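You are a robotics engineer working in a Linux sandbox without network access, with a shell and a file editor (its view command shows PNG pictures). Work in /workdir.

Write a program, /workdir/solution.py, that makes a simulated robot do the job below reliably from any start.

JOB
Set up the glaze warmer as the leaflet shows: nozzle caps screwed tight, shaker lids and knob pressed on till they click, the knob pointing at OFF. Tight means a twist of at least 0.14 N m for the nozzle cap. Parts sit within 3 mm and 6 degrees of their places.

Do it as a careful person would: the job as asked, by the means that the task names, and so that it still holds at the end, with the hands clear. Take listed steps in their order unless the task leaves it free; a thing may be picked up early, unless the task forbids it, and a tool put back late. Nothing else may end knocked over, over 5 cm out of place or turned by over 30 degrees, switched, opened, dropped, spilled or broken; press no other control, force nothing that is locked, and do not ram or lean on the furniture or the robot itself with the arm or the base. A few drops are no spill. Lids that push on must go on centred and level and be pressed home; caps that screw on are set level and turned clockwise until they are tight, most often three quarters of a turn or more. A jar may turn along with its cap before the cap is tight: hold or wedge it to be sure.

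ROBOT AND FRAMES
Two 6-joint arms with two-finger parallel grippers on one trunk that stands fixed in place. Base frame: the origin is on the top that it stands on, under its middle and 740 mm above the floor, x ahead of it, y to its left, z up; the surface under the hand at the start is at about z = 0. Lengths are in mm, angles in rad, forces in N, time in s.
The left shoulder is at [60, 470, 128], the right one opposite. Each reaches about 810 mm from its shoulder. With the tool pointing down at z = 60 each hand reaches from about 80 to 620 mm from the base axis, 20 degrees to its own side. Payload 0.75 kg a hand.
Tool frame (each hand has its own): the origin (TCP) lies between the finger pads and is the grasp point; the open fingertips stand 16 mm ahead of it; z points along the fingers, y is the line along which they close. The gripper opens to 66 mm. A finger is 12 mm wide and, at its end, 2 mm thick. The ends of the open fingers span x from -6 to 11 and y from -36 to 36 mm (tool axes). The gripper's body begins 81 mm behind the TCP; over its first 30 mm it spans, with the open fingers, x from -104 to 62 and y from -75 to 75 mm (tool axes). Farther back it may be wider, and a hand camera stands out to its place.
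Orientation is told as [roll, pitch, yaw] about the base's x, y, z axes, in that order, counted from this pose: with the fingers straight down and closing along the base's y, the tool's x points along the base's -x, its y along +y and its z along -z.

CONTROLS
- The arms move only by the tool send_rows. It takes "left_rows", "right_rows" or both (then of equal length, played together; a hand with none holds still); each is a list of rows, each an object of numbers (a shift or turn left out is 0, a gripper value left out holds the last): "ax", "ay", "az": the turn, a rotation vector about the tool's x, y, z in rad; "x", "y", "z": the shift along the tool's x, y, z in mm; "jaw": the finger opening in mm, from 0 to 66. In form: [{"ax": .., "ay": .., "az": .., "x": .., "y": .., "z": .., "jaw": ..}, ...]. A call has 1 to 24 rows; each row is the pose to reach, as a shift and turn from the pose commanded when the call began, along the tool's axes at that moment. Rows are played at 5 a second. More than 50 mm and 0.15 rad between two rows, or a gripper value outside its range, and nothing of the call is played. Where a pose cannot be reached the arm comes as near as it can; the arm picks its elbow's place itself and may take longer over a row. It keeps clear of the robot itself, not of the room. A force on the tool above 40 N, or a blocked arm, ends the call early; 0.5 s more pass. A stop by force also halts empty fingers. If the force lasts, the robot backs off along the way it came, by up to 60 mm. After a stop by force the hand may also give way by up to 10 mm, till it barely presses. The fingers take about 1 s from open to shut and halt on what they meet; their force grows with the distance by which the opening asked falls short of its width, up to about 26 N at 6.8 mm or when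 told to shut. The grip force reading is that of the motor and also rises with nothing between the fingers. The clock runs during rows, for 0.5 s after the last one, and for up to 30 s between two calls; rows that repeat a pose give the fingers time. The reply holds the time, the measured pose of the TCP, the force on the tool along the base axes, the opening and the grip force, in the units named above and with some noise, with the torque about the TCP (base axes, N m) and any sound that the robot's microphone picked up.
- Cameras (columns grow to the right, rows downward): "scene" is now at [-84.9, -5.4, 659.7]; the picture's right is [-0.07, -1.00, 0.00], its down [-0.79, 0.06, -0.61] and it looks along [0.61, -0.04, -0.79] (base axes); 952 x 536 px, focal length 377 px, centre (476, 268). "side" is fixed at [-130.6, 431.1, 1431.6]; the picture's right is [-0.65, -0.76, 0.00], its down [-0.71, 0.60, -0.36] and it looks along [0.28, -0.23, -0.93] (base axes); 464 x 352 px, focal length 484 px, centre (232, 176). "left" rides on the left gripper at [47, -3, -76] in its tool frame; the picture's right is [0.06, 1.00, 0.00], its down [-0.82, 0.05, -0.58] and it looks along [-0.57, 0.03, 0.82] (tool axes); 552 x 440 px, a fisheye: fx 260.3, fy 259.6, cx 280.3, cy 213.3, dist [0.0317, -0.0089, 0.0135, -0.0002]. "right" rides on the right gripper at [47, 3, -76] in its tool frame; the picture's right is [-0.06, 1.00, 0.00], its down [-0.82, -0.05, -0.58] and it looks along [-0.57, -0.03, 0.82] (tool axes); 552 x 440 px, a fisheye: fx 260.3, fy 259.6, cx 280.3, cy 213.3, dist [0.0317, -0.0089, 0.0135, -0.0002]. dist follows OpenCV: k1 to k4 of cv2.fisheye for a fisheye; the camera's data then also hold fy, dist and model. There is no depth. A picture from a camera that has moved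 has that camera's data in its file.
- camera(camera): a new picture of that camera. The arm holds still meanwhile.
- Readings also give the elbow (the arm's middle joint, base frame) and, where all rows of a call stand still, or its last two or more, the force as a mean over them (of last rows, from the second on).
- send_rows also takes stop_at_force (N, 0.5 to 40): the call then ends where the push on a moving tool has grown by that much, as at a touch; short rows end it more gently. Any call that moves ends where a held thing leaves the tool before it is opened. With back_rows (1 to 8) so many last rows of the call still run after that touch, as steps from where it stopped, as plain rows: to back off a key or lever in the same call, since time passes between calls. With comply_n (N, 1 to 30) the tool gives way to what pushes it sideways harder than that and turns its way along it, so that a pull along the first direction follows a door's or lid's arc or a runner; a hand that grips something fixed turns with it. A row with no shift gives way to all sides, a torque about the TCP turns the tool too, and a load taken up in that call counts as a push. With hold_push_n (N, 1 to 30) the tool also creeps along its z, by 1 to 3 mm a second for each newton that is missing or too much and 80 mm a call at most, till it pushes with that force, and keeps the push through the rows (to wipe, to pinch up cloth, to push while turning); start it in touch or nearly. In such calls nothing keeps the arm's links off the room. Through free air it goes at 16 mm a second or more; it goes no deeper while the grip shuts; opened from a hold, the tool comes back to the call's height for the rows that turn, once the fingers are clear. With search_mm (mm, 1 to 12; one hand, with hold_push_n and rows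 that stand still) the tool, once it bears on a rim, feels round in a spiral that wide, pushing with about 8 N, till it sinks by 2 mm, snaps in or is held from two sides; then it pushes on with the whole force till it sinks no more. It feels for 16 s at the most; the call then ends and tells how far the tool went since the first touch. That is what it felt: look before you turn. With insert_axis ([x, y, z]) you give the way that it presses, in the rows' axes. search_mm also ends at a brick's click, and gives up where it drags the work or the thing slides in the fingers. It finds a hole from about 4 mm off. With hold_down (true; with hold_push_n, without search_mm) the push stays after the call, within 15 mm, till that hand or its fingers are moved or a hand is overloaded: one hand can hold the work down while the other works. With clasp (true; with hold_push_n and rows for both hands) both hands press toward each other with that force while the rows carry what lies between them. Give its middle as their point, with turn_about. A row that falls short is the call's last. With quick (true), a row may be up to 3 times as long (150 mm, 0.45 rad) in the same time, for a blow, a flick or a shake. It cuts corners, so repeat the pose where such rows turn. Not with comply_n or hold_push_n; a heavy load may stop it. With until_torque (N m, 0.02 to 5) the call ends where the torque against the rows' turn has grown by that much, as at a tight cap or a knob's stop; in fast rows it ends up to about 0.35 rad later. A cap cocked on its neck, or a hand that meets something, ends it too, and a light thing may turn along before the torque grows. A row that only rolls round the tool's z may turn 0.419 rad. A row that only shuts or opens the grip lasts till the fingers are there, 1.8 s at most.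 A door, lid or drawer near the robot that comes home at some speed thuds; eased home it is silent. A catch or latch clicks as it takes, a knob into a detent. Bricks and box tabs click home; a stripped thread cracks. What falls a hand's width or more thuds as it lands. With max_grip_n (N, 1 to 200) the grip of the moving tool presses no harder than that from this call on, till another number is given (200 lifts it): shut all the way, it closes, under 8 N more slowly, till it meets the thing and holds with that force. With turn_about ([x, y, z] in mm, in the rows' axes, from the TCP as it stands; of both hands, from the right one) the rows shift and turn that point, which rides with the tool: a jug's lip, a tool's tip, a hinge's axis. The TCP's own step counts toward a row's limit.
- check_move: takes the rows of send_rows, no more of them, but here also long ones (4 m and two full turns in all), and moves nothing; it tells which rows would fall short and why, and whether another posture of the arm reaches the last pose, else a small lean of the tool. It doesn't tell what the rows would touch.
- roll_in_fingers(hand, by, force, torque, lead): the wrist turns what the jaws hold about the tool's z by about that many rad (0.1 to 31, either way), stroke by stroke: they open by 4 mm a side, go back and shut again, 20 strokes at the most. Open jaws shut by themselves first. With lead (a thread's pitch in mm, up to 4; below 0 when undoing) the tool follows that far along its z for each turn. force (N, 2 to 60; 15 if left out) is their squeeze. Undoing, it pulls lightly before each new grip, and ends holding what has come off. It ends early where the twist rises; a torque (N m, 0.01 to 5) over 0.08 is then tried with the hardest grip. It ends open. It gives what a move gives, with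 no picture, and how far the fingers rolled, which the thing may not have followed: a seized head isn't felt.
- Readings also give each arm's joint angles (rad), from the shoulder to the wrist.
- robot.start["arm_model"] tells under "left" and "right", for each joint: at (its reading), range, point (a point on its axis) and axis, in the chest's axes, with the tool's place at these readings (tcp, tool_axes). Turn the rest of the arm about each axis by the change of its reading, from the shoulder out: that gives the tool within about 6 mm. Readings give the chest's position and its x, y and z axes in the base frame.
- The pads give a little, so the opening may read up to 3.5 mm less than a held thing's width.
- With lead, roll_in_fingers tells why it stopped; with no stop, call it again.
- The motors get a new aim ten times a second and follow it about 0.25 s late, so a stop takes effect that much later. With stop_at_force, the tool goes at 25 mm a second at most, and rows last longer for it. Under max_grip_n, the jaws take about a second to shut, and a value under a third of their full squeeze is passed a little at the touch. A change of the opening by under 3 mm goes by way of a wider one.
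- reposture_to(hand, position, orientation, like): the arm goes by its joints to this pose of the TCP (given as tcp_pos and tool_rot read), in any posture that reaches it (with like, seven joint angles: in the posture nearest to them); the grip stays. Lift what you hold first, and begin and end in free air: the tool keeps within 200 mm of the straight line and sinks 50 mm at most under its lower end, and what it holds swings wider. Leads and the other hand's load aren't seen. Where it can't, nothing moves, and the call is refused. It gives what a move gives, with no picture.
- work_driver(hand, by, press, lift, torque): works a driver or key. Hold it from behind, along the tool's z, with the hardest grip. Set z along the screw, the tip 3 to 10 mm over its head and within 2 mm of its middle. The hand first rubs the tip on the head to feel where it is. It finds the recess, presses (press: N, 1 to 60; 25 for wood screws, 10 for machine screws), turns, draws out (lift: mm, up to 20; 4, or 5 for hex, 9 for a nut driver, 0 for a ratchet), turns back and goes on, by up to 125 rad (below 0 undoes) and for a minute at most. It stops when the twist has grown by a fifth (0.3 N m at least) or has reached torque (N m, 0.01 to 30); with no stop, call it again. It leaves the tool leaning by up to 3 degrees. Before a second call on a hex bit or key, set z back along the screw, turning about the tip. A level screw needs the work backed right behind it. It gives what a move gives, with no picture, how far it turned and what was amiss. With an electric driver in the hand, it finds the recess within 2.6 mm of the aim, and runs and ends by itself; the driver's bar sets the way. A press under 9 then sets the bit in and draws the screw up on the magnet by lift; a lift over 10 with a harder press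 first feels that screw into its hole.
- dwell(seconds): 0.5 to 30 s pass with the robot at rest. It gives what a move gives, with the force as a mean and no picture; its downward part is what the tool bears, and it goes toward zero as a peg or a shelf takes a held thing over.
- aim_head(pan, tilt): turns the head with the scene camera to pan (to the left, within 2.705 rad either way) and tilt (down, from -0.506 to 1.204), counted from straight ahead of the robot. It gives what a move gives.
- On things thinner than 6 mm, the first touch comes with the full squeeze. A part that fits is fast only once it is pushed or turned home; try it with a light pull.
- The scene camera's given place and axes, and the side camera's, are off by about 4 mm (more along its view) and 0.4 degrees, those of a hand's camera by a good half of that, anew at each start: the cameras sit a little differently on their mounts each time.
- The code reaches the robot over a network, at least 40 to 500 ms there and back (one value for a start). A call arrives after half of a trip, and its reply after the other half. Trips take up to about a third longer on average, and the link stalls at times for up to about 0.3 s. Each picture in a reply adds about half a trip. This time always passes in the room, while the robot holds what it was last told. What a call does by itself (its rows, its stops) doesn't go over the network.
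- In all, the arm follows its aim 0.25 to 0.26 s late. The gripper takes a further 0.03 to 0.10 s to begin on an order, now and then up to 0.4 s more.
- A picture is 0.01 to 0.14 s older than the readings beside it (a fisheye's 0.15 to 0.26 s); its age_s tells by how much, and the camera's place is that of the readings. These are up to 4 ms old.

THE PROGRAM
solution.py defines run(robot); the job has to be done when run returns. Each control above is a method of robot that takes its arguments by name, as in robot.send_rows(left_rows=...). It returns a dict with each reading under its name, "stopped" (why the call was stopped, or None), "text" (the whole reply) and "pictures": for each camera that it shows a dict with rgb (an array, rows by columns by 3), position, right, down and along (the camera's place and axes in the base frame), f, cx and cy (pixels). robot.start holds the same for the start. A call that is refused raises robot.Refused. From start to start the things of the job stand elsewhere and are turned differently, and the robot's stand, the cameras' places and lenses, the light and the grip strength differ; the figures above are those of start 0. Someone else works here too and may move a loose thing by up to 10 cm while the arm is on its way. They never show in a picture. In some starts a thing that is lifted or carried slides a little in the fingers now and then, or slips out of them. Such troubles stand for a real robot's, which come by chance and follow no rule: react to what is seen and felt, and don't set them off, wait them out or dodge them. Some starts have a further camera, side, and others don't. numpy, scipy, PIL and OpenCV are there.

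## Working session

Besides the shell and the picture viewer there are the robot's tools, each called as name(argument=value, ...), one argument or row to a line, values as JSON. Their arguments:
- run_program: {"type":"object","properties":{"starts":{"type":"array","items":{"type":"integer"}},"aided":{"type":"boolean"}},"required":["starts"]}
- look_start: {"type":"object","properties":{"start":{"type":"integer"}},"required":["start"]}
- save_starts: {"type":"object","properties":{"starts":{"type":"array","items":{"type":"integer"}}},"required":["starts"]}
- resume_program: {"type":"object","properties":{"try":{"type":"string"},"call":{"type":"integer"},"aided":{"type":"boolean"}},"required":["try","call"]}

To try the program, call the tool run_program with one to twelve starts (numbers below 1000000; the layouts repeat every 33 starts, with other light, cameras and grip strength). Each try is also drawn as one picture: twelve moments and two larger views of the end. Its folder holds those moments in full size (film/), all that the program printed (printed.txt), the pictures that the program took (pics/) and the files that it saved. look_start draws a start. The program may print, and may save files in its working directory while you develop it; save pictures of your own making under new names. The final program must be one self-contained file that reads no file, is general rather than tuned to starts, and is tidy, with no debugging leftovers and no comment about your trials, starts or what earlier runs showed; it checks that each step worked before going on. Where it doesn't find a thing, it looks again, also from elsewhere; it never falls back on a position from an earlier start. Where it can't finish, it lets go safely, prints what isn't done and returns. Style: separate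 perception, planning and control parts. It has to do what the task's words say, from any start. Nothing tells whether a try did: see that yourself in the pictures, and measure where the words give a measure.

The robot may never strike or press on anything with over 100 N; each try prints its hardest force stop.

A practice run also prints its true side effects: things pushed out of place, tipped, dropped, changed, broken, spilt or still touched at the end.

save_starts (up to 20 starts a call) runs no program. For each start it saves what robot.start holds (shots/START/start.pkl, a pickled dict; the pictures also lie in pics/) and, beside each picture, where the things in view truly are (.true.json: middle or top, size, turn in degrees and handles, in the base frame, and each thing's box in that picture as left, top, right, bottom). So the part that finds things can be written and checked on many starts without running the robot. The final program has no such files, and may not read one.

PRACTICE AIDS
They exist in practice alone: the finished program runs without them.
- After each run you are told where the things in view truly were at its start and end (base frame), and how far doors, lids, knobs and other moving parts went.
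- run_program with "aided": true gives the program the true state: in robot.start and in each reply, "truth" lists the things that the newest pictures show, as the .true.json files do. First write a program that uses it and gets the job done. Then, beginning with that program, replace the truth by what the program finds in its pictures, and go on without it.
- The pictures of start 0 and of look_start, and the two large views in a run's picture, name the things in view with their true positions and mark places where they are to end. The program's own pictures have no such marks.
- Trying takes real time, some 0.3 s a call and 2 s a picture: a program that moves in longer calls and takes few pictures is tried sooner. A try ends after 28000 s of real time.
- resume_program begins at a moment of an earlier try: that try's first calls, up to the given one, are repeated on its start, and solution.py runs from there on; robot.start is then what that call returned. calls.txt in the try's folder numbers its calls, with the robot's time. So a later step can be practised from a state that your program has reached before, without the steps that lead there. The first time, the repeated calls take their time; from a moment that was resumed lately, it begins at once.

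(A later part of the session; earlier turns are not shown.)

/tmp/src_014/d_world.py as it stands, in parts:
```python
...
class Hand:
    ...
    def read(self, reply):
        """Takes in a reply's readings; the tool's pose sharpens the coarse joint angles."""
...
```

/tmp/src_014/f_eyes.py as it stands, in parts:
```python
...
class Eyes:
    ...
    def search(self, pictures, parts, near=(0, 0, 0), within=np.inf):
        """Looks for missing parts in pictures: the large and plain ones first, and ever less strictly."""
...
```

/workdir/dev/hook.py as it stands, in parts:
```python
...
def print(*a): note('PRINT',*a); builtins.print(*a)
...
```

View /workdir/v/a.png

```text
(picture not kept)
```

```bash
cd /workdir && cat src/c_picture.py src/d_world.py
```

```text
# ======================================================================================
# Perception: pictures, and fitting poses to their edges
# ======================================================================================

def sample(image, pixels):
    """The image's values at pixel positions of shape (n, m, 2), interpolated."""
    return cv2.remap(image, pixels.astype(np.float32), None, cv2.INTER_LINEAR, borderMode=cv2.BORDER_REPLICATE)


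def nearest(image, pixels):
    """The image's values at the pixels nearest to these positions."""
    return image[np.clip(pixels[..., 1] + 0.5, 0, image.shape[0] - 1).astype(np.int32),
                 np.clip(pixels[..., 0] + 0.5, 0, image.shape[1] - 1).astype(np.int32)]


def disc(radius):
    return cv2.getStructuringElement(cv2.MORPH_ELLIPSE, (2 * int(radius) + 1,) * 2)


def tones_of(rgb):
    """Log brightness and two log colour ratios, freed of the camera's exposure and colour cast by
    means of the table top and the board."""
    logs = np.log(cv2.GaussianBlur(rgb.astype(np.float32), (0, 0), 0.55) + 12)
    tones = np.dstack([logs.mean(2), logs[..., 0] - logs[..., 1], logs[..., 1] - logs[..., 2]])
    offsets = np.vstack([tones[::4, ::4].reshape(-1, 3) - known for known in GROUND_TONES])
    offsets = offsets[abs(offsets[:, 0]) < 0.7]
    cast_ = np.zeros(3)
    for width in (0.04, 0.04, 0.03, 0.03, 0.025, 0.025, 0.025):
        weights = np.exp(-0.5 * (length(offsets[:, 1:] - cast_[1:]) / width) ** 2)
        cast_ = weights @ offsets / (weights.sum() + 20)
    return tones - cast_.astype(np.float32)


class Palette:
    """How likely each colour is for each material, tabulated over a grid of tones."""
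    LOW, CELL, COUNT = np.array([2.6, -0.9, -0.7]), np.array([0.1, 0.02, 0.025]), (36, 105, 92)

    def __init__(self):
        tones = (self.LOW + self.CELL * lattice(*map(range, self.COUNT))).astype(np.float32)
        density = np.full((len(tones), UNKNOWN + 1), 0.1, np.float32)
        for material, share, *numbers in COLOURS:
            mean, deviation = np.float32(numbers[:3]), np.float32(numbers[3:])
            distance = (((tones - mean) / deviation) ** 2).sum(1)
            density[:, material] += share / (15 * deviation.prod()) * (1 + distance / 8) ** -5.5
        density[:, UNKNOWN] = density.max(1)
        self.log = np.log(density)
        self.plausible = np.minimum(1, 3 * np.sqrt(density / density[:, UNKNOWN:]))

    def index(self, tones):
        cells = np.clip(np.rint((tones - self.LOW) / self.CELL), 0, np.array(self.COUNT) - 1).astype(np.int32)
        return np.ravel_multi_index(tuple(cells.transpose(2, 0, 1)), self.COUNT).astype(np.int32)


PALETTE = Palette()
CAMERA_DOUBT = spread(0.5 * DEG, 5)


def camera_pose(data):
    u, _, v = np.linalg.svd(np.array([data["right"], data["down"], data["along"]]).T)
    return pose(u @ v, data["position"])


class Picture:
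    """One camera picture with its lens and the camera's pose (x right, y down, z along the view)."""

    def __init__(self, data):
        self.rgb = np.asarray(data["rgb"])
        self.size = np.array(self.rgb.shape[1::-1])
        self.focal = np.float32([data["f"], data.get("fy", data["f"])])
        self.lens = np.float32(data["dist"]) if data.get("model") == "fisheye" else None
        self.middle = np.float32([data["cx"], data["cy"]]) - (0.5 if self.lens is None else 0)
        self.pose = camera_pose(data)
        self.doubt = CAMERA_DOUBT
        self.valid = np.ones(self.rgb.shape[:2], bool)
        if self.lens is not None:
            rows, columns = np.indices(self.valid.shape)
            self.valid = np.hypot(columns - self.middle[0], rows - self.middle[1]) < FISHEYE_CIRCLE
        self.colours = PALETTE.index(tones_of(self.rgb))
        red, green, blue = self.rgb.astype(np.float32).transpose(2, 0, 1)
        self.contrast = np.dstack([(red + green + blue) / 3 + 30, 2 * (red - green), 1.5 * ((red + green) / 2 - blue)])

    @property
    def eye(self):
        return self.pose[:3, 3]

    def _bend(self, angle):
        square = angle * angle
        k1, k2, k3, k4 = self.lens
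        return angle * (1 + square * (k1 + square * (k2 + square * (k3 + square * k4))))

    def project(self, points):
        return self.image_of((points - self.eye) @ self.pose[:3, :3])

    def image_of(self, local):
        if self.lens is None:
            scale = 1 / np.maximum(local[..., 2], 1e-3)
        else:
            radius = np.maximum(np.hypot(local[..., 0], local[..., 1]), 1e-9)
            scale = self._bend(np.arctan2(radius, local[..., 2])) / radius
        return local[..., :2] * scale[..., None] * self.focal + self.middle

    def rays(self, pixels):
        flat = (pixels - self.middle) / self.focal
        radius = np.maximum(length(flat), 1e-9)
        if self.lens is None:
            angle = np.arctan(radius)
        else:
            angle = target = np.minimum(radius, 1.6)
            for _ in range(7):
                angle = angle * target / self._bend(angle)
        local = np.concatenate([flat * (np.sin(angle) / radius)[..., None], np.cos(angle)[..., None]], axis=-1)
        return local @ self.pose[:3, :3].T

    def shows(self, pixels):
        """Whether these pixels lie in the usable part of the picture."""
        index = np.clip(np.rint(pixels), 0, self.size - 1).astype(int)
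        return np.all((pixels > 2) & (pixels < self.size - 3), axis=-1) & self.valid[index[..., 1], index[..., 0]]

    def scale_at(self, point):
        """Pixels per mm at a point."""
        offset = point - self.eye
        return self.focal[0] / max(length(offset) if self.lens is not None else offset @ self.pose[:3, 2], 1)


class Contour:
    """The lines that a body draws in a picture, and the picture's edges beside them."""
    STEP = 0.5

    def __init__(self, picture, body, others=(), limit=260):
        self.picture, self.body = picture, body
        points, spans = body.outline(picture.eye)
        pixels = picture.project(points)
        extent = length(picture.project(points + 0.1 * spans) - pixels) * 10
        keep = np.flatnonzero(picture.shows(pixels) & (extent > 0.05))
        total = extent[keep].sum()
        if len(keep) > limit:
            keep = keep[np.unique(np.searchsorted(np.cumsum(extent[keep]), (np.arange(limit) + 0.5) * total / limit))]
            extent = np.maximum(extent, total / limit)
        sight = points[keep] - picture.eye
        depth, _ = cast([body] + [other for other in others if other is not body], picture.eye, unit(sight))
        keep = keep[depth > length(sight) - 1.5]
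        self.points = carry(inverse(body.pose), points[keep])
        self.tangents = unit(spans[keep]) @ body.pose[:3, :3]
        self.extent = extent[keep]
        self.pixels, self.normals = self.trace()
        beside = self.pixels[:, None] + np.array([[-1.0], [1.0]]) * self.normals[:, None]
        self.materials = cast([body], picture.eye, picture.rays(beside.reshape(-1, 2)))[1].reshape(-1, 2)

    def __len__(self):
        return len(self.points)

    def trace(self):
        """Pixel positions and unit normals of the contour's pieces at the present poses."""
        pixels = self.picture.project(carry(self.body.pose, self.points))
        along = unit(self.picture.project(carry(self.body.pose, self.points + 0.1 * self.tangents)) - pixels)
        return pixels, along[:, ::-1] * [1, -1]

    def scan(self, reach):
        """Finds the edges within `reach` pixels across each piece: their offsets and strengths (0 to 1)."""
        self.pixels, self.normals = self.trace()
        steps = np.arange(-reach - 1.5, reach + 1.6, self.STEP)
        across = self.pixels[:, None] + steps[:, None] * self.normals[:, None]
        along = (self.normals[:, ::-1] * [1, -1])[:, None]
        values = sum(sample(self.picture.contrast, across + shift * along) for shift in (-1.2, 0, 1.2)) / 3
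        slope = length(values[:, 4:] + values[:, 3:-1] - values[:, 1:-3] - values[:, :-4]) / 3
        before, here, after = slope[:, :-2], slope[:, 1:-1], slope[:, 2:]
        peak = (here > before) & (here >= after) & self.picture.shows(across[:, 3:-3])
        self.offsets = steps[3:-3] + peak * self.STEP * (after - before) / np.maximum(4 * here - 2 * (before + after), 1e-6)
        self.strengths = peak * here ** 2 / (here ** 2 + (EDGE_SLOPE * values[:, 3:-3, 0]) ** 2)
        colours = nearest(self.picture.colours, across)
        # Close to a camera things lie in the gripper's shade, so their colours tell less.
        leeway = np.clip(130 / length(carry(self.body.pose, self.points) - self.picture.eye) - 0.5, 0.1, 0.7)[:, None]
        for side, beside in enumerate((colours[:, :-6], colours[:, 6:])):
            own, other = self.materials[:, side, None], self.materials[:, 1 - side, None]
            self.strengths *= np.where(own >= 0, leeway + (1 - leeway) * PALETTE.plausible[beside, own],
                                       1 - 0.3 * PALETTE.plausible[beside, other])

    def match(self, blur):
        """For each piece, the way to its likeliest edge (pixels), the weight of that match, and how
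        the piece moves across the picture per mm."""
        points, moved, rates = displacement(self)
        gaps = self.offsets - moved[:, None]
        odds = self.strengths ** 2 * np.exp(-0.5 * (gaps / blur) ** 2)
        total = odds.sum(1) + 1e-9
        return points, (odds * gaps).sum(1) / total, total / (total + 0.1), rates

    def support(self, blur=1.2):
        """The share of the contour that lies on edges of the picture.  Creases may well be invisible."""
        if not len(self):
            return 0.0
        self.scan(2.5)
        found = (np.minimum(1.5 * self.strengths, 1) * np.exp(-0.5 * (self.offsets / blur) ** 2)).max(1)
        return float(np.average(found, weights=self.extent * np.where(np.equal(*self.materials.T), 0.15 + 0.5 * found, 1)))


class Holes:
    """The dark holes in a lid's top as they show in a picture; they are matched like a contour."""
    GRID = lattice(np.arange(-20, 20, 0.25), np.arange(-20, 20, 0.25), [LID_TOP]).reshape(160, 160, 3)

    def __init__(self, picture, body):
        self.picture, self.body, self.points = picture, body, np.zeros((0, 3))
        pixels = picture.project(carry(body.pose, self.GRID))
        grey = sample(picture.contrast, pixels)[..., 0]
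        shade = cv2.GaussianBlur(grey, (0, 0), 2.5) / cv2.GaussianBlur(grey, (0, 0), 6)
        ringed = cv2.erode(cv2.GaussianBlur(grey, (0, 0), 2), disc(9) - np.pad(disc(7), 2)) > 1.03 * grey
        spots = self.GRID[(shade == cv2.erode(shade, disc(8))) & (shade < 0.96) & ringed & picture.shows(pixels)]
        if len(spots) < 12:
            return
        offsets = (spots - spots[:, None]) @ [1, 1j, 0]
        radii = np.minimum(np.rint(abs(offsets) / HOLE_PITCH), 2) * HOLE_PITCH
        phases = np.angle((radii * np.exp(12j * np.angle(offsets))).sum(1, keepdims=True)) / 12
        ideal = radii * np.exp(1j * (np.angle(offsets) - wrapped(np.angle(offsets) - phases, np.pi / 6)))
        closeness = np.maximum(1.8 - abs(ideal - offsets), 0)
        middle = closeness.sum(1).argmax()
        found = closeness[middle] > 0
        if found.sum() >= 14:
            self.points = np.repeat([(hole.real, hole.imag, LID_TOP) for hole in ideal[middle, found]], 2, axis=0)
            self.pixels = np.repeat(picture.project(carry(body.pose, spots[found])), 2, axis=0)
            self.normals, self.extent = np.tile(np.eye(2), (found.sum(), 1)), np.full(len(self.points), np.inf)

    def __len__(self):
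        return len(self.points)

    def match(self, blur):
        points, moved, rates = displacement(self)
        return points, -moved, 3 / (1 + (moved / (2 * blur)) ** 2), rates


def displacement(contour):
    """Where a contour's points are now, how far they have moved across it in the picture since it was
    scanned, and how far they move per mm."""
    points = carry(contour.body.pose, contour.points)
    pixels = contour.picture.project(points[:, None] + np.r_[[[0, 0, 0]], 0.05 * np.eye(3)])
    moved = np.einsum("nij,nj->ni", pixels - contour.pixels[:, None], contour.normals)
    return points, moved[:, 0], (moved[:, 1:] - moved[:, :1]) / 0.05


def fit(pairs, free, scenery, blurs, ties=(), means=None):
    """Moves the `free` pictures and bodies so that the contours of the (picture, body) `pairs` come to
    lie on edges.  Their poses (or `means`) and doubts are the prior and are replaced by the result.
    `blurs` are the match widths in pixels, coarse to fine.  A tie is (body, function) where the function gives
    the gradient and the value, in standard deviations, of a quantity that should be zero."""
    slots = {id(item): slice(6 * k, 6 * k + 6) for k, item in enumerate(free)}
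    priors = [(item, (means or {}).get(item, item.pose), np.linalg.inv(item.doubt)) for item in free]
    for blur in blurs:
        contours = [Contour(picture, body, scenery, 700 if len(body.solids) > 5 else 220) for picture, body in pairs]
        contours = [contour for contour in contours if len(contour) > 3]
        for contour in contours:
            contour.scan(np.ceil(2.5 * blur + 1))
        contours += filter(len, (Holes(picture, body) for picture, body in pairs
                                 if body.solids is LID.solids and picture.scale_at(body.pose[:3, 3]) > 1.3))
        for _ in range(4):
            matrix, pull = np.zeros((6 * len(free),) * 2), np.zeros(6 * len(free))
            for item, mean, information in priors:
                slot = slots[id(item)]
                matrix[slot, slot] += information
                pull[slot] -= information @ twist_between(mean, item.pose)
            for item, function in ties:
                gradient, value = function(item)
                slot = slots[id(item)]
                matrix[slot, slot] += np.outer(gradient, gradient)
                pull[slot] -= gradient * value
            for contour in contours:
                points, gaps, weights, rates = contour.match(blur)
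                rows = np.zeros((len(points), len(pull)))
                for item, sign in ((contour.body, 1), (contour.picture, -1)):
                    if id(item) in slots:
                        rows[:, slots[id(item)]] = sign * np.c_[cross(points - item.pose[:3, 3], rates), rates]
                weights = weights * np.minimum(contour.extent / 8, 1) / (0.3 + 0.25 * blur) ** 2
                matrix += rows.T @ (rows * weights[:, None])
                pull += rows.T @ (gaps * weights)
            step = np.linalg.solve(matrix, pull)
            for item in free:
                item.pose = twisted(item.pose, step[slots[id(item)]])
    covariance = np.linalg.inv(matrix)
    for item in free:
        item.doubt = covariance[slots[id(item)], slots[id(item)]]



# ======================================================================================
# Perception: what is known of the hands and of the table
# ======================================================================================

class Drift:
    """How far a tool truly lies from where its motors read it, as a twist that varies smoothly with
    the joint angles: a Gaussian process that learns from the hand's pictures."""
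    FRAMES = ((1.2 * DEG, 3), (1.8 * DEG, 4), (1.5 * DEG, 2), (1.2 * DEG, 1.5))
    RIPPLES = ((0.9, 0.8 * DEG, 4.0), (0.15, 0.12 * DEG, 0.6))
    WEIGHTS = np.array([0.7, 1, 1, 1, 1, 0.35])
    MEMORY = 70

    def __init__(self, chain):
        self.chain = chain
        self.joints, self.rows, self.values = np.zeros((0, 6)), np.zeros((0, 6, 6)), np.zeros((0, 6))
        self.pulls, self.steady, self.precision = np.zeros((0, 6)), np.zeros(6 * len(self.FRAMES)), np.zeros((0, 0))
        self.latest = np.zeros(6)

    def _basis(self, joints):
        """Twists that are constant in the base, the turret, the wrist and the tool."""
        tool = self.chain.forward(joints)[..., :3, :3]
        frames = (np.eye(3), about(2, self.chain.sense * joints[..., 0]),
                  tool @ about(2, -self.chain.sense * joints[..., 5]), tool)
        basis = np.zeros(joints.shape + (6 * len(frames),))
        for k, (frame, (turns, shifts)) in enumerate(zip(frames, self.FRAMES)):
            basis[..., :3, 6 * k:6 * k + 3], basis[..., 3:, 6 * k + 3:6 * k + 6] = turns * frame, shifts * frame
        return basis

    def _ripples(self, first, second):
        square = cdist(first * self.WEIGHTS, second * self.WEIGHTS, "sqeuclidean")
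        return [(np.exp(-0.5 * square / width ** 2), spread(turns, shifts)) for width, turns, shifts in self.RIPPLES]

    def _covariance(self, first, second):
        steady = self._basis(first).reshape(-1, len(self.steady)) @ self._basis(second).reshape(-1, len(self.steady)).T
        return steady + sum(np.kron(near, size) for near, size in self._ripples(first, second))

    def _noise(self, joints):
        jacobian = 0.0005 * self.chain.jacobian(joints)
        return jacobian @ jacobian.T + spread(0.02 * DEG, 0.1)

    def at(self, joints):
        flat = joints.reshape(-1, 6)
        ripple = sum(near @ self.pulls @ size for near, size in self._ripples(flat, self.joints))
        nearness = np.exp(-0.5 * cdist(flat, self.joints[-1:], "sqeuclidean") / 0.4 ** 2).sum(1, keepdims=True)
        return (self._basis(flat) @ self.steady + ripple + nearness * self.latest).reshape(joints.shape)

    def doubt(self, joints):
        link = self._covariance(joints[None], self.joints)
        return self._covariance(joints[None], joints[None]) + self._noise(joints) - link @ self.precision @ link.T

    def learn(self, joints, before, after):
        """Takes in what a picture added: `before` and `after` are the twist's mean and covariance."""
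        scale = np.r_[[DEG] * 3, 1, 1, 1]
        old, new = (np.linalg.inv(doubt / np.outer(scale, scale)) for _, doubt in (before, after))
        gains, axes = np.linalg.eigh(new - old)
        gains = np.sqrt(np.maximum(gains, 1e-4))
        rows = gains[:, None] * axes.T / scale
        value = rows @ before[0] + np.where(gains > 0.02, axes.T @ new @ ((after[0] - before[0]) / scale) / gains, 0)
        keep = np.flatnonzero((length((self.joints - joints) * self.WEIGHTS) > 0.02)
                              | (length(self.rows[:, :, 3:]).sum(1) > 3 * length(rows[:, 3:]).sum()))
        if len(keep) >= self.MEMORY:
            apart = cdist(self.joints[keep], self.joints[keep]) + 9 * np.tri(len(keep))
            keep = np.delete(keep, apart[:-8].min(1).argmin())
        self.joints, self.rows, self.values = (np.r_[known[keep], [fresh]] for known, fresh in
                                               ((self.joints, joints), (self.rows, rows), (self.values, value)))
        rows = block_diag(*self.rows)
        prior = self._covariance(self.joints, self.joints) + block_diag(*map(self._noise, self.joints))
        gain = np.linalg.solve(rows @ prior @ rows.T + np.eye(len(rows)), rows).T
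        self.precision, self.pulls = gain @ rows, (gain @ self.values.ravel()).reshape(-1, 6)
        self.steady = np.einsum("nij,ni->j", self._basis(self.joints), self.pulls)
        self.latest = self.latest + after[0] - self.at(joints)


def box_points(box, pitch):
    """Points on the surface of a box (x0, x1, y0, y1, z0, z1)."""
    ends = np.reshape(box[:6], (3, 2))
    points = lattice(*(np.linspace(a, b, int(np.ceil((b - a) / pitch)) + 1) for a, b in ends))
    return points[((points == ends[:, 0]) | (points == ends[:, 1])).any(1)]


class Hand:
    """An arm as it is read and as it truly stands, and what it holds.  `hold` is the load's pose in
    the tool's frame as last seen, `seized` the one in which it was gripped or to which it has slid."""
    LINK_RADII = np.repeat([40, 38, 44], [8, 8, 3])

    def __init__(self, name, start):
        self.name = name
        self.chain = Chain(np.add(start["chest position"], start["arm_model"][name]["point"][1]))
        self.drift = Drift(self.chain)
        self.load, self.hold, self.seized = None, np.eye(4), np.eye(4)
        self.read(start)
        self.mount = self.told_mount = inverse(self.chain.forward(self.joints)) @ camera_pose(start["pictures"][name])

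    def read(self, reply):
        """Takes in a reply's readings; the tool's pose sharpens the coarse joint angles."""
        roll, pitch, yaw = reply[f"{self.name}_tool_rot"]
        reading = pose(about(2, yaw) @ about(1, pitch) @ about(0, roll) @ DOWN, reply[f"{self.name}_tcp_pos"])
        joints = np.delete(reply[f"{self.name}_joint angles"], 2)
        weights = np.repeat([1 / 0.0004, 1 / 0.12], 3)
        rows = self.chain.jacobian(joints) * weights[:, None]
        miss = twist_between(self.chain.forward(joints), reading) * weights
        self.joints = joints + np.linalg.solve(rows.T @ rows + np.eye(6) / 0.001 ** 2, rows.T @ miss)
        self.gap = reply[f"{self.name}_finger_gap"]
        self.twist = -reading[:3, 2] @ reply[f"{self.name}_torque"]

    def take_hold(self, part, seen):
        """Notes that the fingers hold a part at about the pose `seen`; they square it to their pads."""
        holds = [nearest_spin(part.kind, inverse(grip.pose), seen) for grip in part.kind.grips]
        moves = [twist_between(pose(position=PINCH), seen @ inverse(hold) @ pose(position=PINCH)) for hold in holds]
        best = np.argmin(length(moves * np.repeat([60, 1], 3)))
        hold = shifted(turned_about(holds[best], moves[best][1] * Y, PINCH), moves[best][3:] * [1, 0, 1])
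        self.load, self.hold, self.seized, part.seated = part, hold, hold.copy(), False

    def tool_at(self, joints):
        return twisted(self.chain.forward(joints), self.drift.at(joints))

    @property
    def tool(self):
        return self.tool_at(self.joints)

    def joints_for(self, tools, rounds=3):
        """The joint readings at which the tool truly has these poses."""
        joints = self.chain.solve(tools)
        for _ in range(rounds):
            joints = self.chain.solve(twisted(tools, -self.drift.at(np.maximum(joints, self.chain.LOW))))
        return joints

    def link_balls(self, joints):
        """Middles of the balls, of LINK_RADII, that enclose the arm up to the gripper's motor."""
        tool, axes, places = self.chain.links(joints)
        shoulder, elbow, wrist = (places[..., k, None, :] for k in (1, 2, 3))
        upper = elbow - shoulder
        crank = 0.96 * upper - 0.19 * cross(axes[..., 1, None, :], upper)
        shares = np.linspace(0, 1, 8)[:, None]
        return np.concatenate([shoulder + (0.1 + 0.9 * shares) * crank, elbow + shares * (wrist - elbow),
                               wrist + shares[1:4] * 105 * tool[..., None, :3, 2]], axis=-2)


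class Thing(Body):
    """One of the things on the table.  It is `known` once it has been seen, until it is missed."""

    def __init__(self, kind, place=None):
        super().__init__(kind.solids, np.eye(4) if place is None else place)
        self.kind, self.known, self.seated, self.support = kind, place is not None, False, np.nan

    @property
    def centre(self):
        return carry(self.pose, self.kind.centre)


class World:
    """The warmer, the things round it and the two hands."""

    def __init__(self, start):
        self.hands = [Hand(name, start) for name in ("left", "right")]
        self.warmer, self.leaflet = Thing(WARMER), Thing(LEAFLET)
        self.parts = [Thing(kind) for kind in (INSERT, PLATE, *BOTTLES, *SHAKERS, KNOB, THERMOMETER, *[CAP, LID] * 3)]
        self.robot = Body([lathe([(radius, 0, UNKNOWN), (radius, top, UNKNOWN), (0, top, UNKNOWN)], (x, y, 0), 3, 500)
                           for x, y, radius, top in ROBOT_POSTS], np.eye(4))

    def other(self, hand):
        return self.hands[1 - self.hands.index(hand)]

    def holder(self, part):
        return next((hand for hand in self.hands if hand.load is part), None)

    def standing(self):
        """The parts whose place is known and that no hand holds."""
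        return [part for part in self.parts if part.known and not self.holder(part)]

    def scenery(self):
        return [thing for thing in (self.warmer, self.leaflet) if thing.known] + self.standing() + [self.robot]

    def ground(self, points):
        """The height of whatever would bear a thing at these points."""
        height = np.zeros(points.shape[:-1])
        if self.warmer.known:
            local = carry(inverse(self.warmer.pose), points)
            for box in WARMER.bounds[:GROUND_BOXES]:
                height[footprint_distance(local, box) < 0] = box[5]
        return height

    def lowered(self, kind, poses):
        """The poses, moved up or down till the thing touches the ground."""
        points = carry(poses, kind.outside)
        return shifted(poses, (self.ground(points) - points[..., 2]).max(-1)[..., None] * Z)

    def nearest_rest(self, kind, place):
        """The pose nearest to this one in which the thing lies flat."""
        up = place[2, :3]
        spins = about(2, [-heading(-up)]) if kind.folds == ROUND else kind.spins[:, :3, :3]
        ups = np.array([(rest @ spin)[2] for rest in kind.rests for spin in spins])
        level = turned_about(place, swing(place[:3, :3] @ ups[(ups @ up).argmax()], Z), carry(place, kind.centre))
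        return self.lowered(kind, level)
```

```bash
cd /workdir && cat > dev/pecks.py <<'E'
"""pecks needed per kind, over runs"""
import sys,glob,re,collections
res=collections.defaultdict(list)
for r in sys.argv[1:]:
  for d in sorted(glob.glob(f'/workdir/runs/{r}_*')):
    lean=None; n=collections.Counter(); L={}
    try: lines=open(d+'/notes.txt').read().split('\n')
    except OSError: continue
    for l in lines:
        m=re.search(r'PLAN .* final .*lean (\d+) (\d+)',l)
        if m: lean=m[2]
        m=re.search(r'PECK (.*?) (\d) ',l)
        if m: n[m[1]]+=1; L.setdefault(m[1],lean)
    for k,v in n.items(): res[k.split()[0] if ' of ' in k else k.split()[-1],L[k]].append(v)
for k in sorted(res): print(k,len(res[k]),dict(sorted(collections.Counter(res[k]).items())))
E
python3 dev/pecks.py 010 013 014; grep -n "RINGS\|^LID\|^SHAKERS\|def shaker\|^CAP\b\|^CAP " src/b_models.py
```

```text
('bottle', '0') 51 {1: 50, 2: 1}
('bottle', '15') 31 {1: 29, 2: 2}
('bottle', '30') 9 {1: 7, 3: 2}
('bottle', '45') 2 {1: 2}
('cap', '0') 24 {1: 24}
('cap', '15') 25 {1: 25}
('cap', '30') 31 {1: 29, 2: 2}
('cap', '7') 13 {1: 13}
('insert', '0') 22 {1: 19, 2: 2, 4: 1}
('insert', '12') 10 {1: 9, 2: 1}
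('knob', '0') 19 {1: 16, 2: 3}
('knob', '15') 11 {1: 6, 2: 2, 3: 1, 5: 1, 9: 1}
('lid', '0') 40 {1: 36, 2: 1, 3: 1, 21: 1, 47: 1}
('lid', '15') 35 {1: 24, 2: 9, 6: 1, 9: 1}
('lid', '16') 1 {1: 1}
('lid', '30') 19 {1: 12, 2: 4, 3: 1, 4: 1, 10: 1}
('lid', '40') 1 {4: 1}
('plate', '0') 29 {1: 1, 2: 26, 11: 1, 26: 1}
('plate', '12') 3 {2: 3}
('shaker', '0') 41 {1: 32, 2: 7, 3: 2}
('shaker', '15') 32 {1: 29, 2: 2, 5: 1}
('shaker', '30') 15 {1: 14, 5: 1}
('shaker', '45') 8 {1: 6, 2: 1, 3: 1}
('thermometer', '30') 3 {1: 2, 2: 1}
('thermometer', '38') 18 {1: 16, 2: 2}
('thermometer', '45') 2 {1: 2}
('thermometer', '60') 8 {1: 8}
100:def shaker(name, colour):
110:SHAKERS = [shaker("red", RED), shaker("yellow", YELLOW), shaker("blue", BLUE)]
113:CAP = Kind(
120:LID = Kind(
126:LID_TOP, HOLE_PITCH = 16.0, 6.0
149:RINGS = [(-53.2, y, DECK_TOP) for y in (98.2, 38.2, -21.8)]
157:       for place, kind in zip(RINGS, SHAKERS)],
166:            *[(x - 24.5, x + 24.5, y - 24.5, y + 24.5, 0, z + 11, 24.5) for x, y, z in RINGS]])
```

```bash
cd /workdir && cat src/b_models.py
```

```text
DOWN = np.diag([-1.0, 1.0, -1.0])
PINCH = np.array([3.7, 0.0, 11.0])
TOWARD_CAMERA = unit([43, 0, -87])
FULL_GAP, EMPTY_GAP = 66.0, 1.5
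FISHEYE_CIRCLE = 280
GRIPPER_ROW = 405
EDGE_SLOPE = 0.05


@dataclass(eq=False)
class Grip:
    """A way to hold a part: the tool's pose in the part's frame, the width held, a penalty, and the breadth
    of the flat `face` under each pad.  Fingers that come at such a face askew need `spare` width."""
    pose: np.ndarray
    width: float
    cost: float = 0.0
    face: float = 0.0
    spare: float = 0.0


def grips(point, width, headings, tilts, cost=0.0):
    """Grips that pinch a part at `point`, from above and leaning to either side (degrees)."""
    rotations = [turn(Z * angle * DEG) @ turn(Y * tilt * DEG) @ DOWN
                 for angle in headings for tilt in sorted({*tilts, *np.negative(tilts)})]
    return [Grip(pose(rotation, point - rotation @ PINCH), width, cost) for rotation in rotations]


def side_on(choices, penalty, blind=20 * DEG):
    """The grips, with a penalty on those in which the hand's camera sees the part end-on."""
    return [replace(grip, cost=grip.cost + penalty * (grip.pose[2, :3] @ TOWARD_CAMERA > np.cos(blind))) for grip in choices]


@dataclass(eq=False)
class Kind:
    """A sort of thing.  Its frame has the origin under its middle and z up as it is mounted."""
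    name: str
    solids: list
    colour: int
    bounds: list                    # rounded boxes that enclose it: x0, x1, y0, y1, z0, z1, corner radius
    folds: int = 1                  # how many turns about z leave it as it is; ROUND for all
    rests: tuple = ((0, 0),)        # how it can lie on a level top: tilt and spin in degrees
    grips: list = field(default_factory=list)
    squat: bool = False             # whether it falls back onto its foot when let go at a slant

    def __post_init__(self):
        self.bounds = np.array(self.bounds, float)
        self.rests = [turn(Y * tilt * DEG) @ turn(Z * spin * DEG) for tilt, spin in self.rests]
        self.spins = np.array([pose(turn(Z * 2 * np.pi * k / self.folds)) for k in range(self.folds)])
        corners = np.vstack([solid.corners for solid in self.solids])
        self.centre = (corners.min(0) + corners.max(0)) / 2
        self.radius = length(corners - self.centre).max()
        self.shell = corners[ConvexHull(corners).vertices]
        edges = np.vstack([solid.points for solid in self.solids])
        self.outside = np.r_[farthest_apart(self.shell, 32), farthest_apart(edges, 72)]


def nearest_spin(kind, place, like):
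    """Among the poses that leave a thing just as `place` does, the one nearest to `like`."""
    relative = place[:3, :3].T @ like[:3, :3]
    spin = np.arctan2(relative[1, 0] - relative[0, 1], relative[0, 0] + relative[1, 1])
    return place @ pose(about(2, spin if kind.folds == ROUND else spin - wrapped(spin, 2 * np.pi / kind.folds)))


ROUND = 24
LEANS = (0, 15, 30, 45, 60, 75, 90, 110, 130)

INSERT = Kind(
    "water insert",
    [lathe([(0, 0, PAN), (4, 0, PAN, 107.5, 34), *arc(3, 59.6, 1, 0, 180, PAN, 107.5, 34), (0, 4, PAN, 107.5, 34),
            (0, 4, PAN)], steps=2, pitch=4.1),
     *[lathe([(1.5, 59.6, PAN, 15.9, 0), *arc(0, 84.5, 1.5, 0, 90, PAN, 15.9, 0)], (0, y, 0), 2) for y in (-36.2, 36.2)]],
    PAN, [(-111.5, 111.5, -38, 38, 0, 52, 0), (-111.5, 111.5, 35.5, 38, 0, 61, 0), (-111.5, 111.5, -38, -35.5, 0, 61, 0),
          (-111.5, -109, -38, 38, 0, 61, 0), (109, 111.5, -38, 38, 0, 61, 0), (-17.5, 17.5, 34.5, 38, 0, 86, 0),
          (-17.5, 17.5, -38, -34.5, 0, 86, 0)], folds=2,
    grips=grips((0, 36.2, 72), 4, (0, 180), (0, 12, 24)))

WELLS = (-74.8, -15, 44.9)
PLATE = Kind(
    "well plate",
    [blocks([(1, -107.4, 107.4, -33.2, 33.2, 0, 3.8), (0, 85.7, 91.7, -3, 3, 0, 3.8)]
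            + [(0, x - 21.7, x + 21.7, -21.7, 21.7, 0, 3.8) for x in WELLS]
            + [(1, x - 2.5, x + 2.5, -17.5, 17.5, 0, 22) for x in (-45, 15)], BLACK, 4.1)],
    BLACK, [(-108, 108, -34, 34, 0, 4, 0), (-48, -42, -18, 18, 0, 22, 0), (12, 18, -18, 18, 0, 22, 0)],
    grips=grips((15, 0, 14), 5, (90, 270), (0, 12, 24)) + grips((-45, 0, 14), 5, (90, 270), (0, 12, 24), 2))


def bottle(name, colour):
    profile = [(0, 0, colour), (9.6, 0, colour, 11.4, 11.4), (9.6, 83.5, WHITE, 11.4, 11.4), (9.6, 92, WHITE, 11.4, 11.4),
               (11, 99, WHITE, 8.2, 8.2), (15, 103, WHITE), (15.8, 106, WHITE), (11.9, 106, WHITE),
               *arc(10.6, 116.7, 1.3, 0, 180, WHITE), (9.3, 114.6, colour), (0, 114.6, colour)]
    choices = side_on(grips((0, 0, 84), 42, (0,), LEANS[:3]) + grips((0, 0, 68), 42, (0,), LEANS[2:]), 2)
    for height, tilts, cost in ((42, LEANS[4:], 0), (25, LEANS[4:], 4), (11, LEANS[6:], 8)):
        choices += grips((0, 0, height), 42, (0,), tilts, cost)
    return Kind(f"{name} bottle", [lathe(profile, steps=5)], colour,
                [(-21, 21, -21, 21, 0, 102, 9), (-13, 13, -13, 13, 0, 118, 13)], folds=4, rests=((0, 0), (90, 0)),
                grips=[replace(grip, face=18) for grip in choices])


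def shaker(name, colour):
    profile = [(0, 0, colour), (19.95, 0, colour), (19.95, 44.5, WHITE), (19.95, 51.7, WHITE), (17.9, 51.7, WHITE),
               *arc(16.9, 59, 1, 0, 180, WHITE), (15.9, 54, colour), (0, 54, colour)]
    end_to_end = [Grip(turned_about(grip.pose, np.pi / 2 * X, 30 * Z), grip.width, 16, face=36)
                  for grip in grips(30 * Z, 60, (0, 180), (0,))]
    return Kind(f"{name} shaker", [lathe(profile)], colour, [(-20, 20, -20, 20, 0, 60, 20)], folds=ROUND,
                rests=((0, 0), (90, 0)), grips=side_on(grips((0, 0, 36), 40, (0,), LEANS), 2) + end_to_end)


BOTTLES = [bottle("chocolate", BROWN), bottle("strawberry", PINK), bottle("pandan", GREEN)]
SHAKERS = [shaker("red", RED), shaker("yellow", YELLOW), shaker("blue", BLUE)]

CAP_GRIP = (0, 0, 10), 32.6
CAP = Kind(
    "nozzle cap",
    [lathe([(r, z, WHITE) for r, z in
            ((0, 14), (13.5, 14), (13.5, 0), (16.2, 0), (15.9, 15.8), (6, 16.1), (2, 42), (0, 42))])],
    WHITE, [(-16.5, 16.5, -16.5, 16.5, 0, 17, 16.5), (-5, 5, -5, 5, 0, 42, 5)], folds=ROUND,
    rests=((0, 0), (90, 0), (117, 0)), grips=grips(*CAP_GRIP, (0,), LEANS + (7,)), squat=True)

LID = Kind(
    "shaker lid",
    [lathe([(r, z, STEEL) for r, z in ((0, 0), (21.5, 0), (21.5, 13.1), (16.5, 16), (0, 16))], steps=8)],
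    STEEL, [(-21.5, 21.5, -21.5, 21.5, 0, 16, 21.5)], folds=ROUND,
    grips=grips((0, 0, 8), 43, (0,), LEANS[:4]), squat=True)
# The lid's top has one hole in the middle and two rings of holes round it.
LID_TOP, HOLE_PITCH = 16.0, 6.0

THERMOMETER = Kind(
    "thermometer",
    [lathe([(r, z, STEEL) for r, z in
            ((0, 0), (1.2, 0), (2.4, 12), (2.4, 42), (7, 42), (7, 66.5), (16.2, 66.5), (16.2, 77), (0, 77))], steps=6)],
    STEEL, [(-16.5, 16.5, -16.5, 16.5, 66, 77, 16.5), (-7, 7, -7, 7, 42, 66, 7), (-3, 3, -3, 3, 0, 42, 3)],
    folds=ROUND, rests=((77.3, 0),), grips=side_on(grips((0, 0, 71.5), 33, (0,), LEANS + (38,)), 6, 35 * DEG)
    + grips((0, 0, 52), 14, (0,), LEANS[3:], 12) + grips((0, 0, 34), 5, (0,), LEANS[4:], 18))

KNOB = Kind(
    "heat knob",
    [lathe([(0, 0, BLACK), (16, 0, BLACK), (16, 5.2, BLACK), (0, 5.2, BLACK)]),
     hull([(x, y, z) for x, y in ((-15.2, -6), (-15.2, 6), (9.2, -6), (9.2, 6), (18.4, 0)) for z in (5.2, 21)], BLACK),
     patch(1.5, 16, -1.7, 1.7, 21.2, WHITE)],
    BLACK, [(-16, 16, -16, 16, 0, 6, 16), (-15, 19, -6.5, 6.5, 0, 21, 3)], rests=((0, 0), (121, 90), (121, -90)),
    grips=grips((0, 0, 15), 12.4, (0, 180), LEANS[:6])
    + grips((0.5, 0, 6), 33.5, (55, 72, 90, 108, 125, -55, -72, -90, -108, -125), LEANS[4:] + (150,), 2),
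    squat=True)

PRESSED = (LID, KNOB)

BOARD_TOP, DECK_TOP, WARMER_TOP = 12.0, 44.0, 92.0
RINGS = [(-53.2, y, DECK_TOP) for y in (98.2, 38.2, -21.8)]
SHAFT = (-44.1, -92, DECK_TOP)

WARMER = Kind(
    "warmer",
    [blocks([(1, -89.6, 89.6, -134, 134, BOARD_TOP, DECK_TOP), (1, -5.2, 89.6, -134, 134, BOARD_TOP, WARMER_TOP - 0.3),
             (0, 3.2, 81, -113.4, 113.4, 34, WARMER_TOP - 0.3)], CREAM, 4),
     *[lathe([(24.6, 0, kind.colour), (24.6, 11, kind.colour), (20.7, 11, kind.colour), (20.7, 0, kind.colour)], place)
       for place, kind in zip(RINGS, SHAKERS)],
     *[Solid([[(-5.4, y + 15, 80.3), (-5.4, y - 15, 80.3), (-5.4, y - 15, 87.5), (-5.4, y + 15, 87.5)]], kind.colour)
       for y, kind in zip((75, 15, -45), BOTTLES)],
     patch(-85.9, -9.5, -126.5, -57, DECK_TOP + 0.3, BLACK),
     lathe([(7.9, 0, STEEL), (7.9, 1.6, STEEL), (2.4, 1.6, STEEL), (2.4, 12.2, STEEL), (0, 12.2, STEEL)], SHAFT, 4),
     lathe([(10, 0, WOOD, 144.7, 409.6), (10, BOARD_TOP, WOOD, 144.7, 409.6), (0, BOARD_TOP, WOOD)], (50, 0, 0), 3, 7.3),
     lathe([(12, BOARD_TOP, WOOD), (12, 58, WOOD), (3.5, 58, BLACK), (0, 58, BLACK)], (170, -330, 0), 5)],
    CREAM, [(-105, 205, -420, 420, 0, BOARD_TOP, 10), (20, 70, 190, 380, 0, 20, 0), (-90, 90, -135, 135, 0, DECK_TOP, 0),
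            (-6, 90, -135, 135, 0, WARMER_TOP, 0), (158, 182, -342, -318, 0, 58, 12), (-47, -41, -95, -89, 0, 56, 3),
            *[(x - 24.5, x + 24.5, y - 24.5, y + 24.5, 0, z + 11, 24.5) for x, y, z in RINGS]])
GROUND_BOXES = 4

LEAFLET = Kind(
    "leaflet", [hull([(x, y, z) for y in (-211, 211) for x, z in ((0, 0), (0, 304), (2, 0), (2, 304))], UNKNOWN, 6.1)],
    UNKNOWN, [(0, 160, -212, 212, 0, 305, 0)])
LEAFLET_POSE = pose(turn(Y * 0.5), (219, 0, 0))

# The table top, the wall to the left of the warmer and the wall behind it, in the warmer's frame.
TABLE_TOP = patch(-700, 420, -1200, 625, 0, TABLE, 500)
ROOM_BOUNDS = np.array([(-2e3, 2e3, -2e3, 2e3, -500, 0, 0), (-2e3, 2e3, 617, 2e3, 0, 2e3, 0), (415, 2e3, -2e3, 2e3, 0, 2e3, 0)])

# The finger on the tool's +y side, with y counted from its pad, as two convex pieces.
FINGER = [np.array([(8.6, 0, 16.5), (-1.2, 0, 16.5), (8.6, 2.2, 16.5), (-1.2, 2.2, 16.5),
                    (-27.5, 7.3, -55), (-21, 23, -55), (19, 23.3, -34), (19, 5, -34)]),
          np.array([(x, y, z) for y in (6, 25.5) for x, z in ((20, -36), (28, -47), (29, -55), (21, -82), (-17, -82), (-17, -55))])]
FINGER_SOLIDS = [hull(points, BLACK, 6) for points in FINGER]
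# Pieces of a finger's silhouette in its hand's camera, each with the finger on its right.
FINGER_LINES = np.array([[(14.7, 14.8, -13.4), (9.4, 3.9, 12.6)], [(6.2, 0, 16.6), (1.2, 0, 16.6)],
                         [(-3.3, 0.6, 10.8), (-25, 6.6, -48.2)]])
# Boxes round the rest of the gripper in the tool's frame: rail, camera, bracket and motor.
GRIPPER_BOXES = [(-32, 32, -75, 75, -125, -81), (33, 62, -17, 17, -110, -66), (-104, -30, -30, 30, -150, -88),
                 (-40, 40, -42, 42, -215, -120)]
# Upright cylinders round the arms' feet and the head's mast: x, y, radius and height.
ROBOT_POSTS = [(60, 470, 110, 22), (60, -470, 110, 22), (60, 470, 75, 160), (60, -470, 75, 160),
               (-80, 470, 95, 75), (-80, -470, 95, 75), (0, 0, 52, 45), (-10, 0, 28, 140), (-40, 0, 30, 280)]
MAST = (-45, 0, 45, 720)
# Balls (x, y, z and radius, each also mirrored in y) by which the robot keeps a gripper off its own arm's
# foot: on a finger, with y counted from its pad, on the gripper's body, and round the waist's axis.
FINGER_BALLS = np.array([(3, 1, 1, 9), (-21, 20, -36, 3), (19, 19, -43, 6), (1, 2, -31, 17)])
BODY_BALLS = np.array([(-2, 51, -88, 27), (-49, 14, -101, 20), (50, 0, -80, 12)])
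FOOT_BALLS = np.array([(-12, 60, 64, 54), (63, 29, 61, 51), (48, 46, 59, 53), (-33, 46, 56, 64)])


class Chain:
    """The kinematics of one arm: waist, shoulder, elbow, forearm roll, wrist pitch and wrist roll."""
    UPPER, CRANK, FORE, HAND = 305.85, 0.19595, 300.0, 199.74
    LOW = np.array([-2.9, -1.7, 0.45, -2.6, 0.25, -2.94])
    HIGH = np.array([2.9, 1.2, 2.9, 2.6, 2.16, 2.94])

    def __init__(self, shoulder):
        self.shoulder = np.asarray(shoulder, float)
        self.sense = -np.sign(self.shoulder[1])

    def links(self, joints):
        """The tool's pose, the joints' axes, and a point on each axis."""
        waist, shoulder, elbow, roll, pitch, wrist = np.moveaxis(joints, -1, 0)
        base = about(2, self.sense * waist)
        forearm = base @ about(1, shoulder + elbow) @ about(2, self.sense * roll)
        tool = forearm @ about(1, pitch) @ about(2, self.sense * wrist)
        middle = self.shoulder + self.UPPER * (base @ about(1, shoulder + self.CRANK))[..., 2]
        end = middle + self.FORE * forearm[..., 2]
        axes = [self.sense * base[..., 2], base[..., 1], base[..., 1],
                self.sense * forearm[..., 2], forearm[..., 1], self.sense * tool[..., 2]]
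        start = np.broadcast_to(self.shoulder, end.shape)
        return pose(tool, end + self.HAND * tool[..., 2]), np.stack(axes, -2), np.stack([start, start, middle, end, end, end], -2)

    def forward(self, joints):
        return self.links(joints)[0]

    def jacobian(self, joints, point=None):
        """The twist about `point` (or the tool's origin) per radian of each joint."""
        tool, axes, places = self.links(joints)
        return np.c_[axes, cross(axes, (tool[:3, 3] if point is None else point) - places)].T

    def solve(self, tools):
        """Joint angles for tool poses.  Out of reach, the elbow's angle falls below its range."""
        reach = tools[..., :3, 3] - self.HAND * tools[..., :3, 2] - self.shoulder
        span = length(reach)
        waist = np.arctan2(reach[..., 1], reach[..., 0])
        bend = np.arccos(np.clip((span ** 2 - self.UPPER ** 2 - self.FORE ** 2) / (2 * self.UPPER * self.FORE), -1, 1))
        lean = np.arccos(reach[..., 2] / span) - np.arctan2(self.FORE * np.sin(bend), self.UPPER + self.FORE * np.cos(bend))
        rest = np.swapaxes(about(2, waist) @ about(1, lean + bend), -1, -2) @ tools[..., :3, :3]
        beyond = np.maximum(span - self.UPPER - self.FORE, 0) / 100
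        return np.stack([self.sense * waist, lean - self.CRANK, bend + self.CRANK - beyond,
                         self.sense * np.arctan2(rest[..., 1, 2], rest[..., 0, 2]),
                         np.arccos(np.clip(rest[..., 2, 2], -1, 1)),
                         self.sense * np.arctan2(rest[..., 2, 1], -rest[..., 2, 0])], axis=-1)

    def slack(self, joints):
        """How far the joints are from their nearest limit; negative beyond it."""
        return np.minimum(joints - self.LOW, self.HIGH - joints).min(-1)
```

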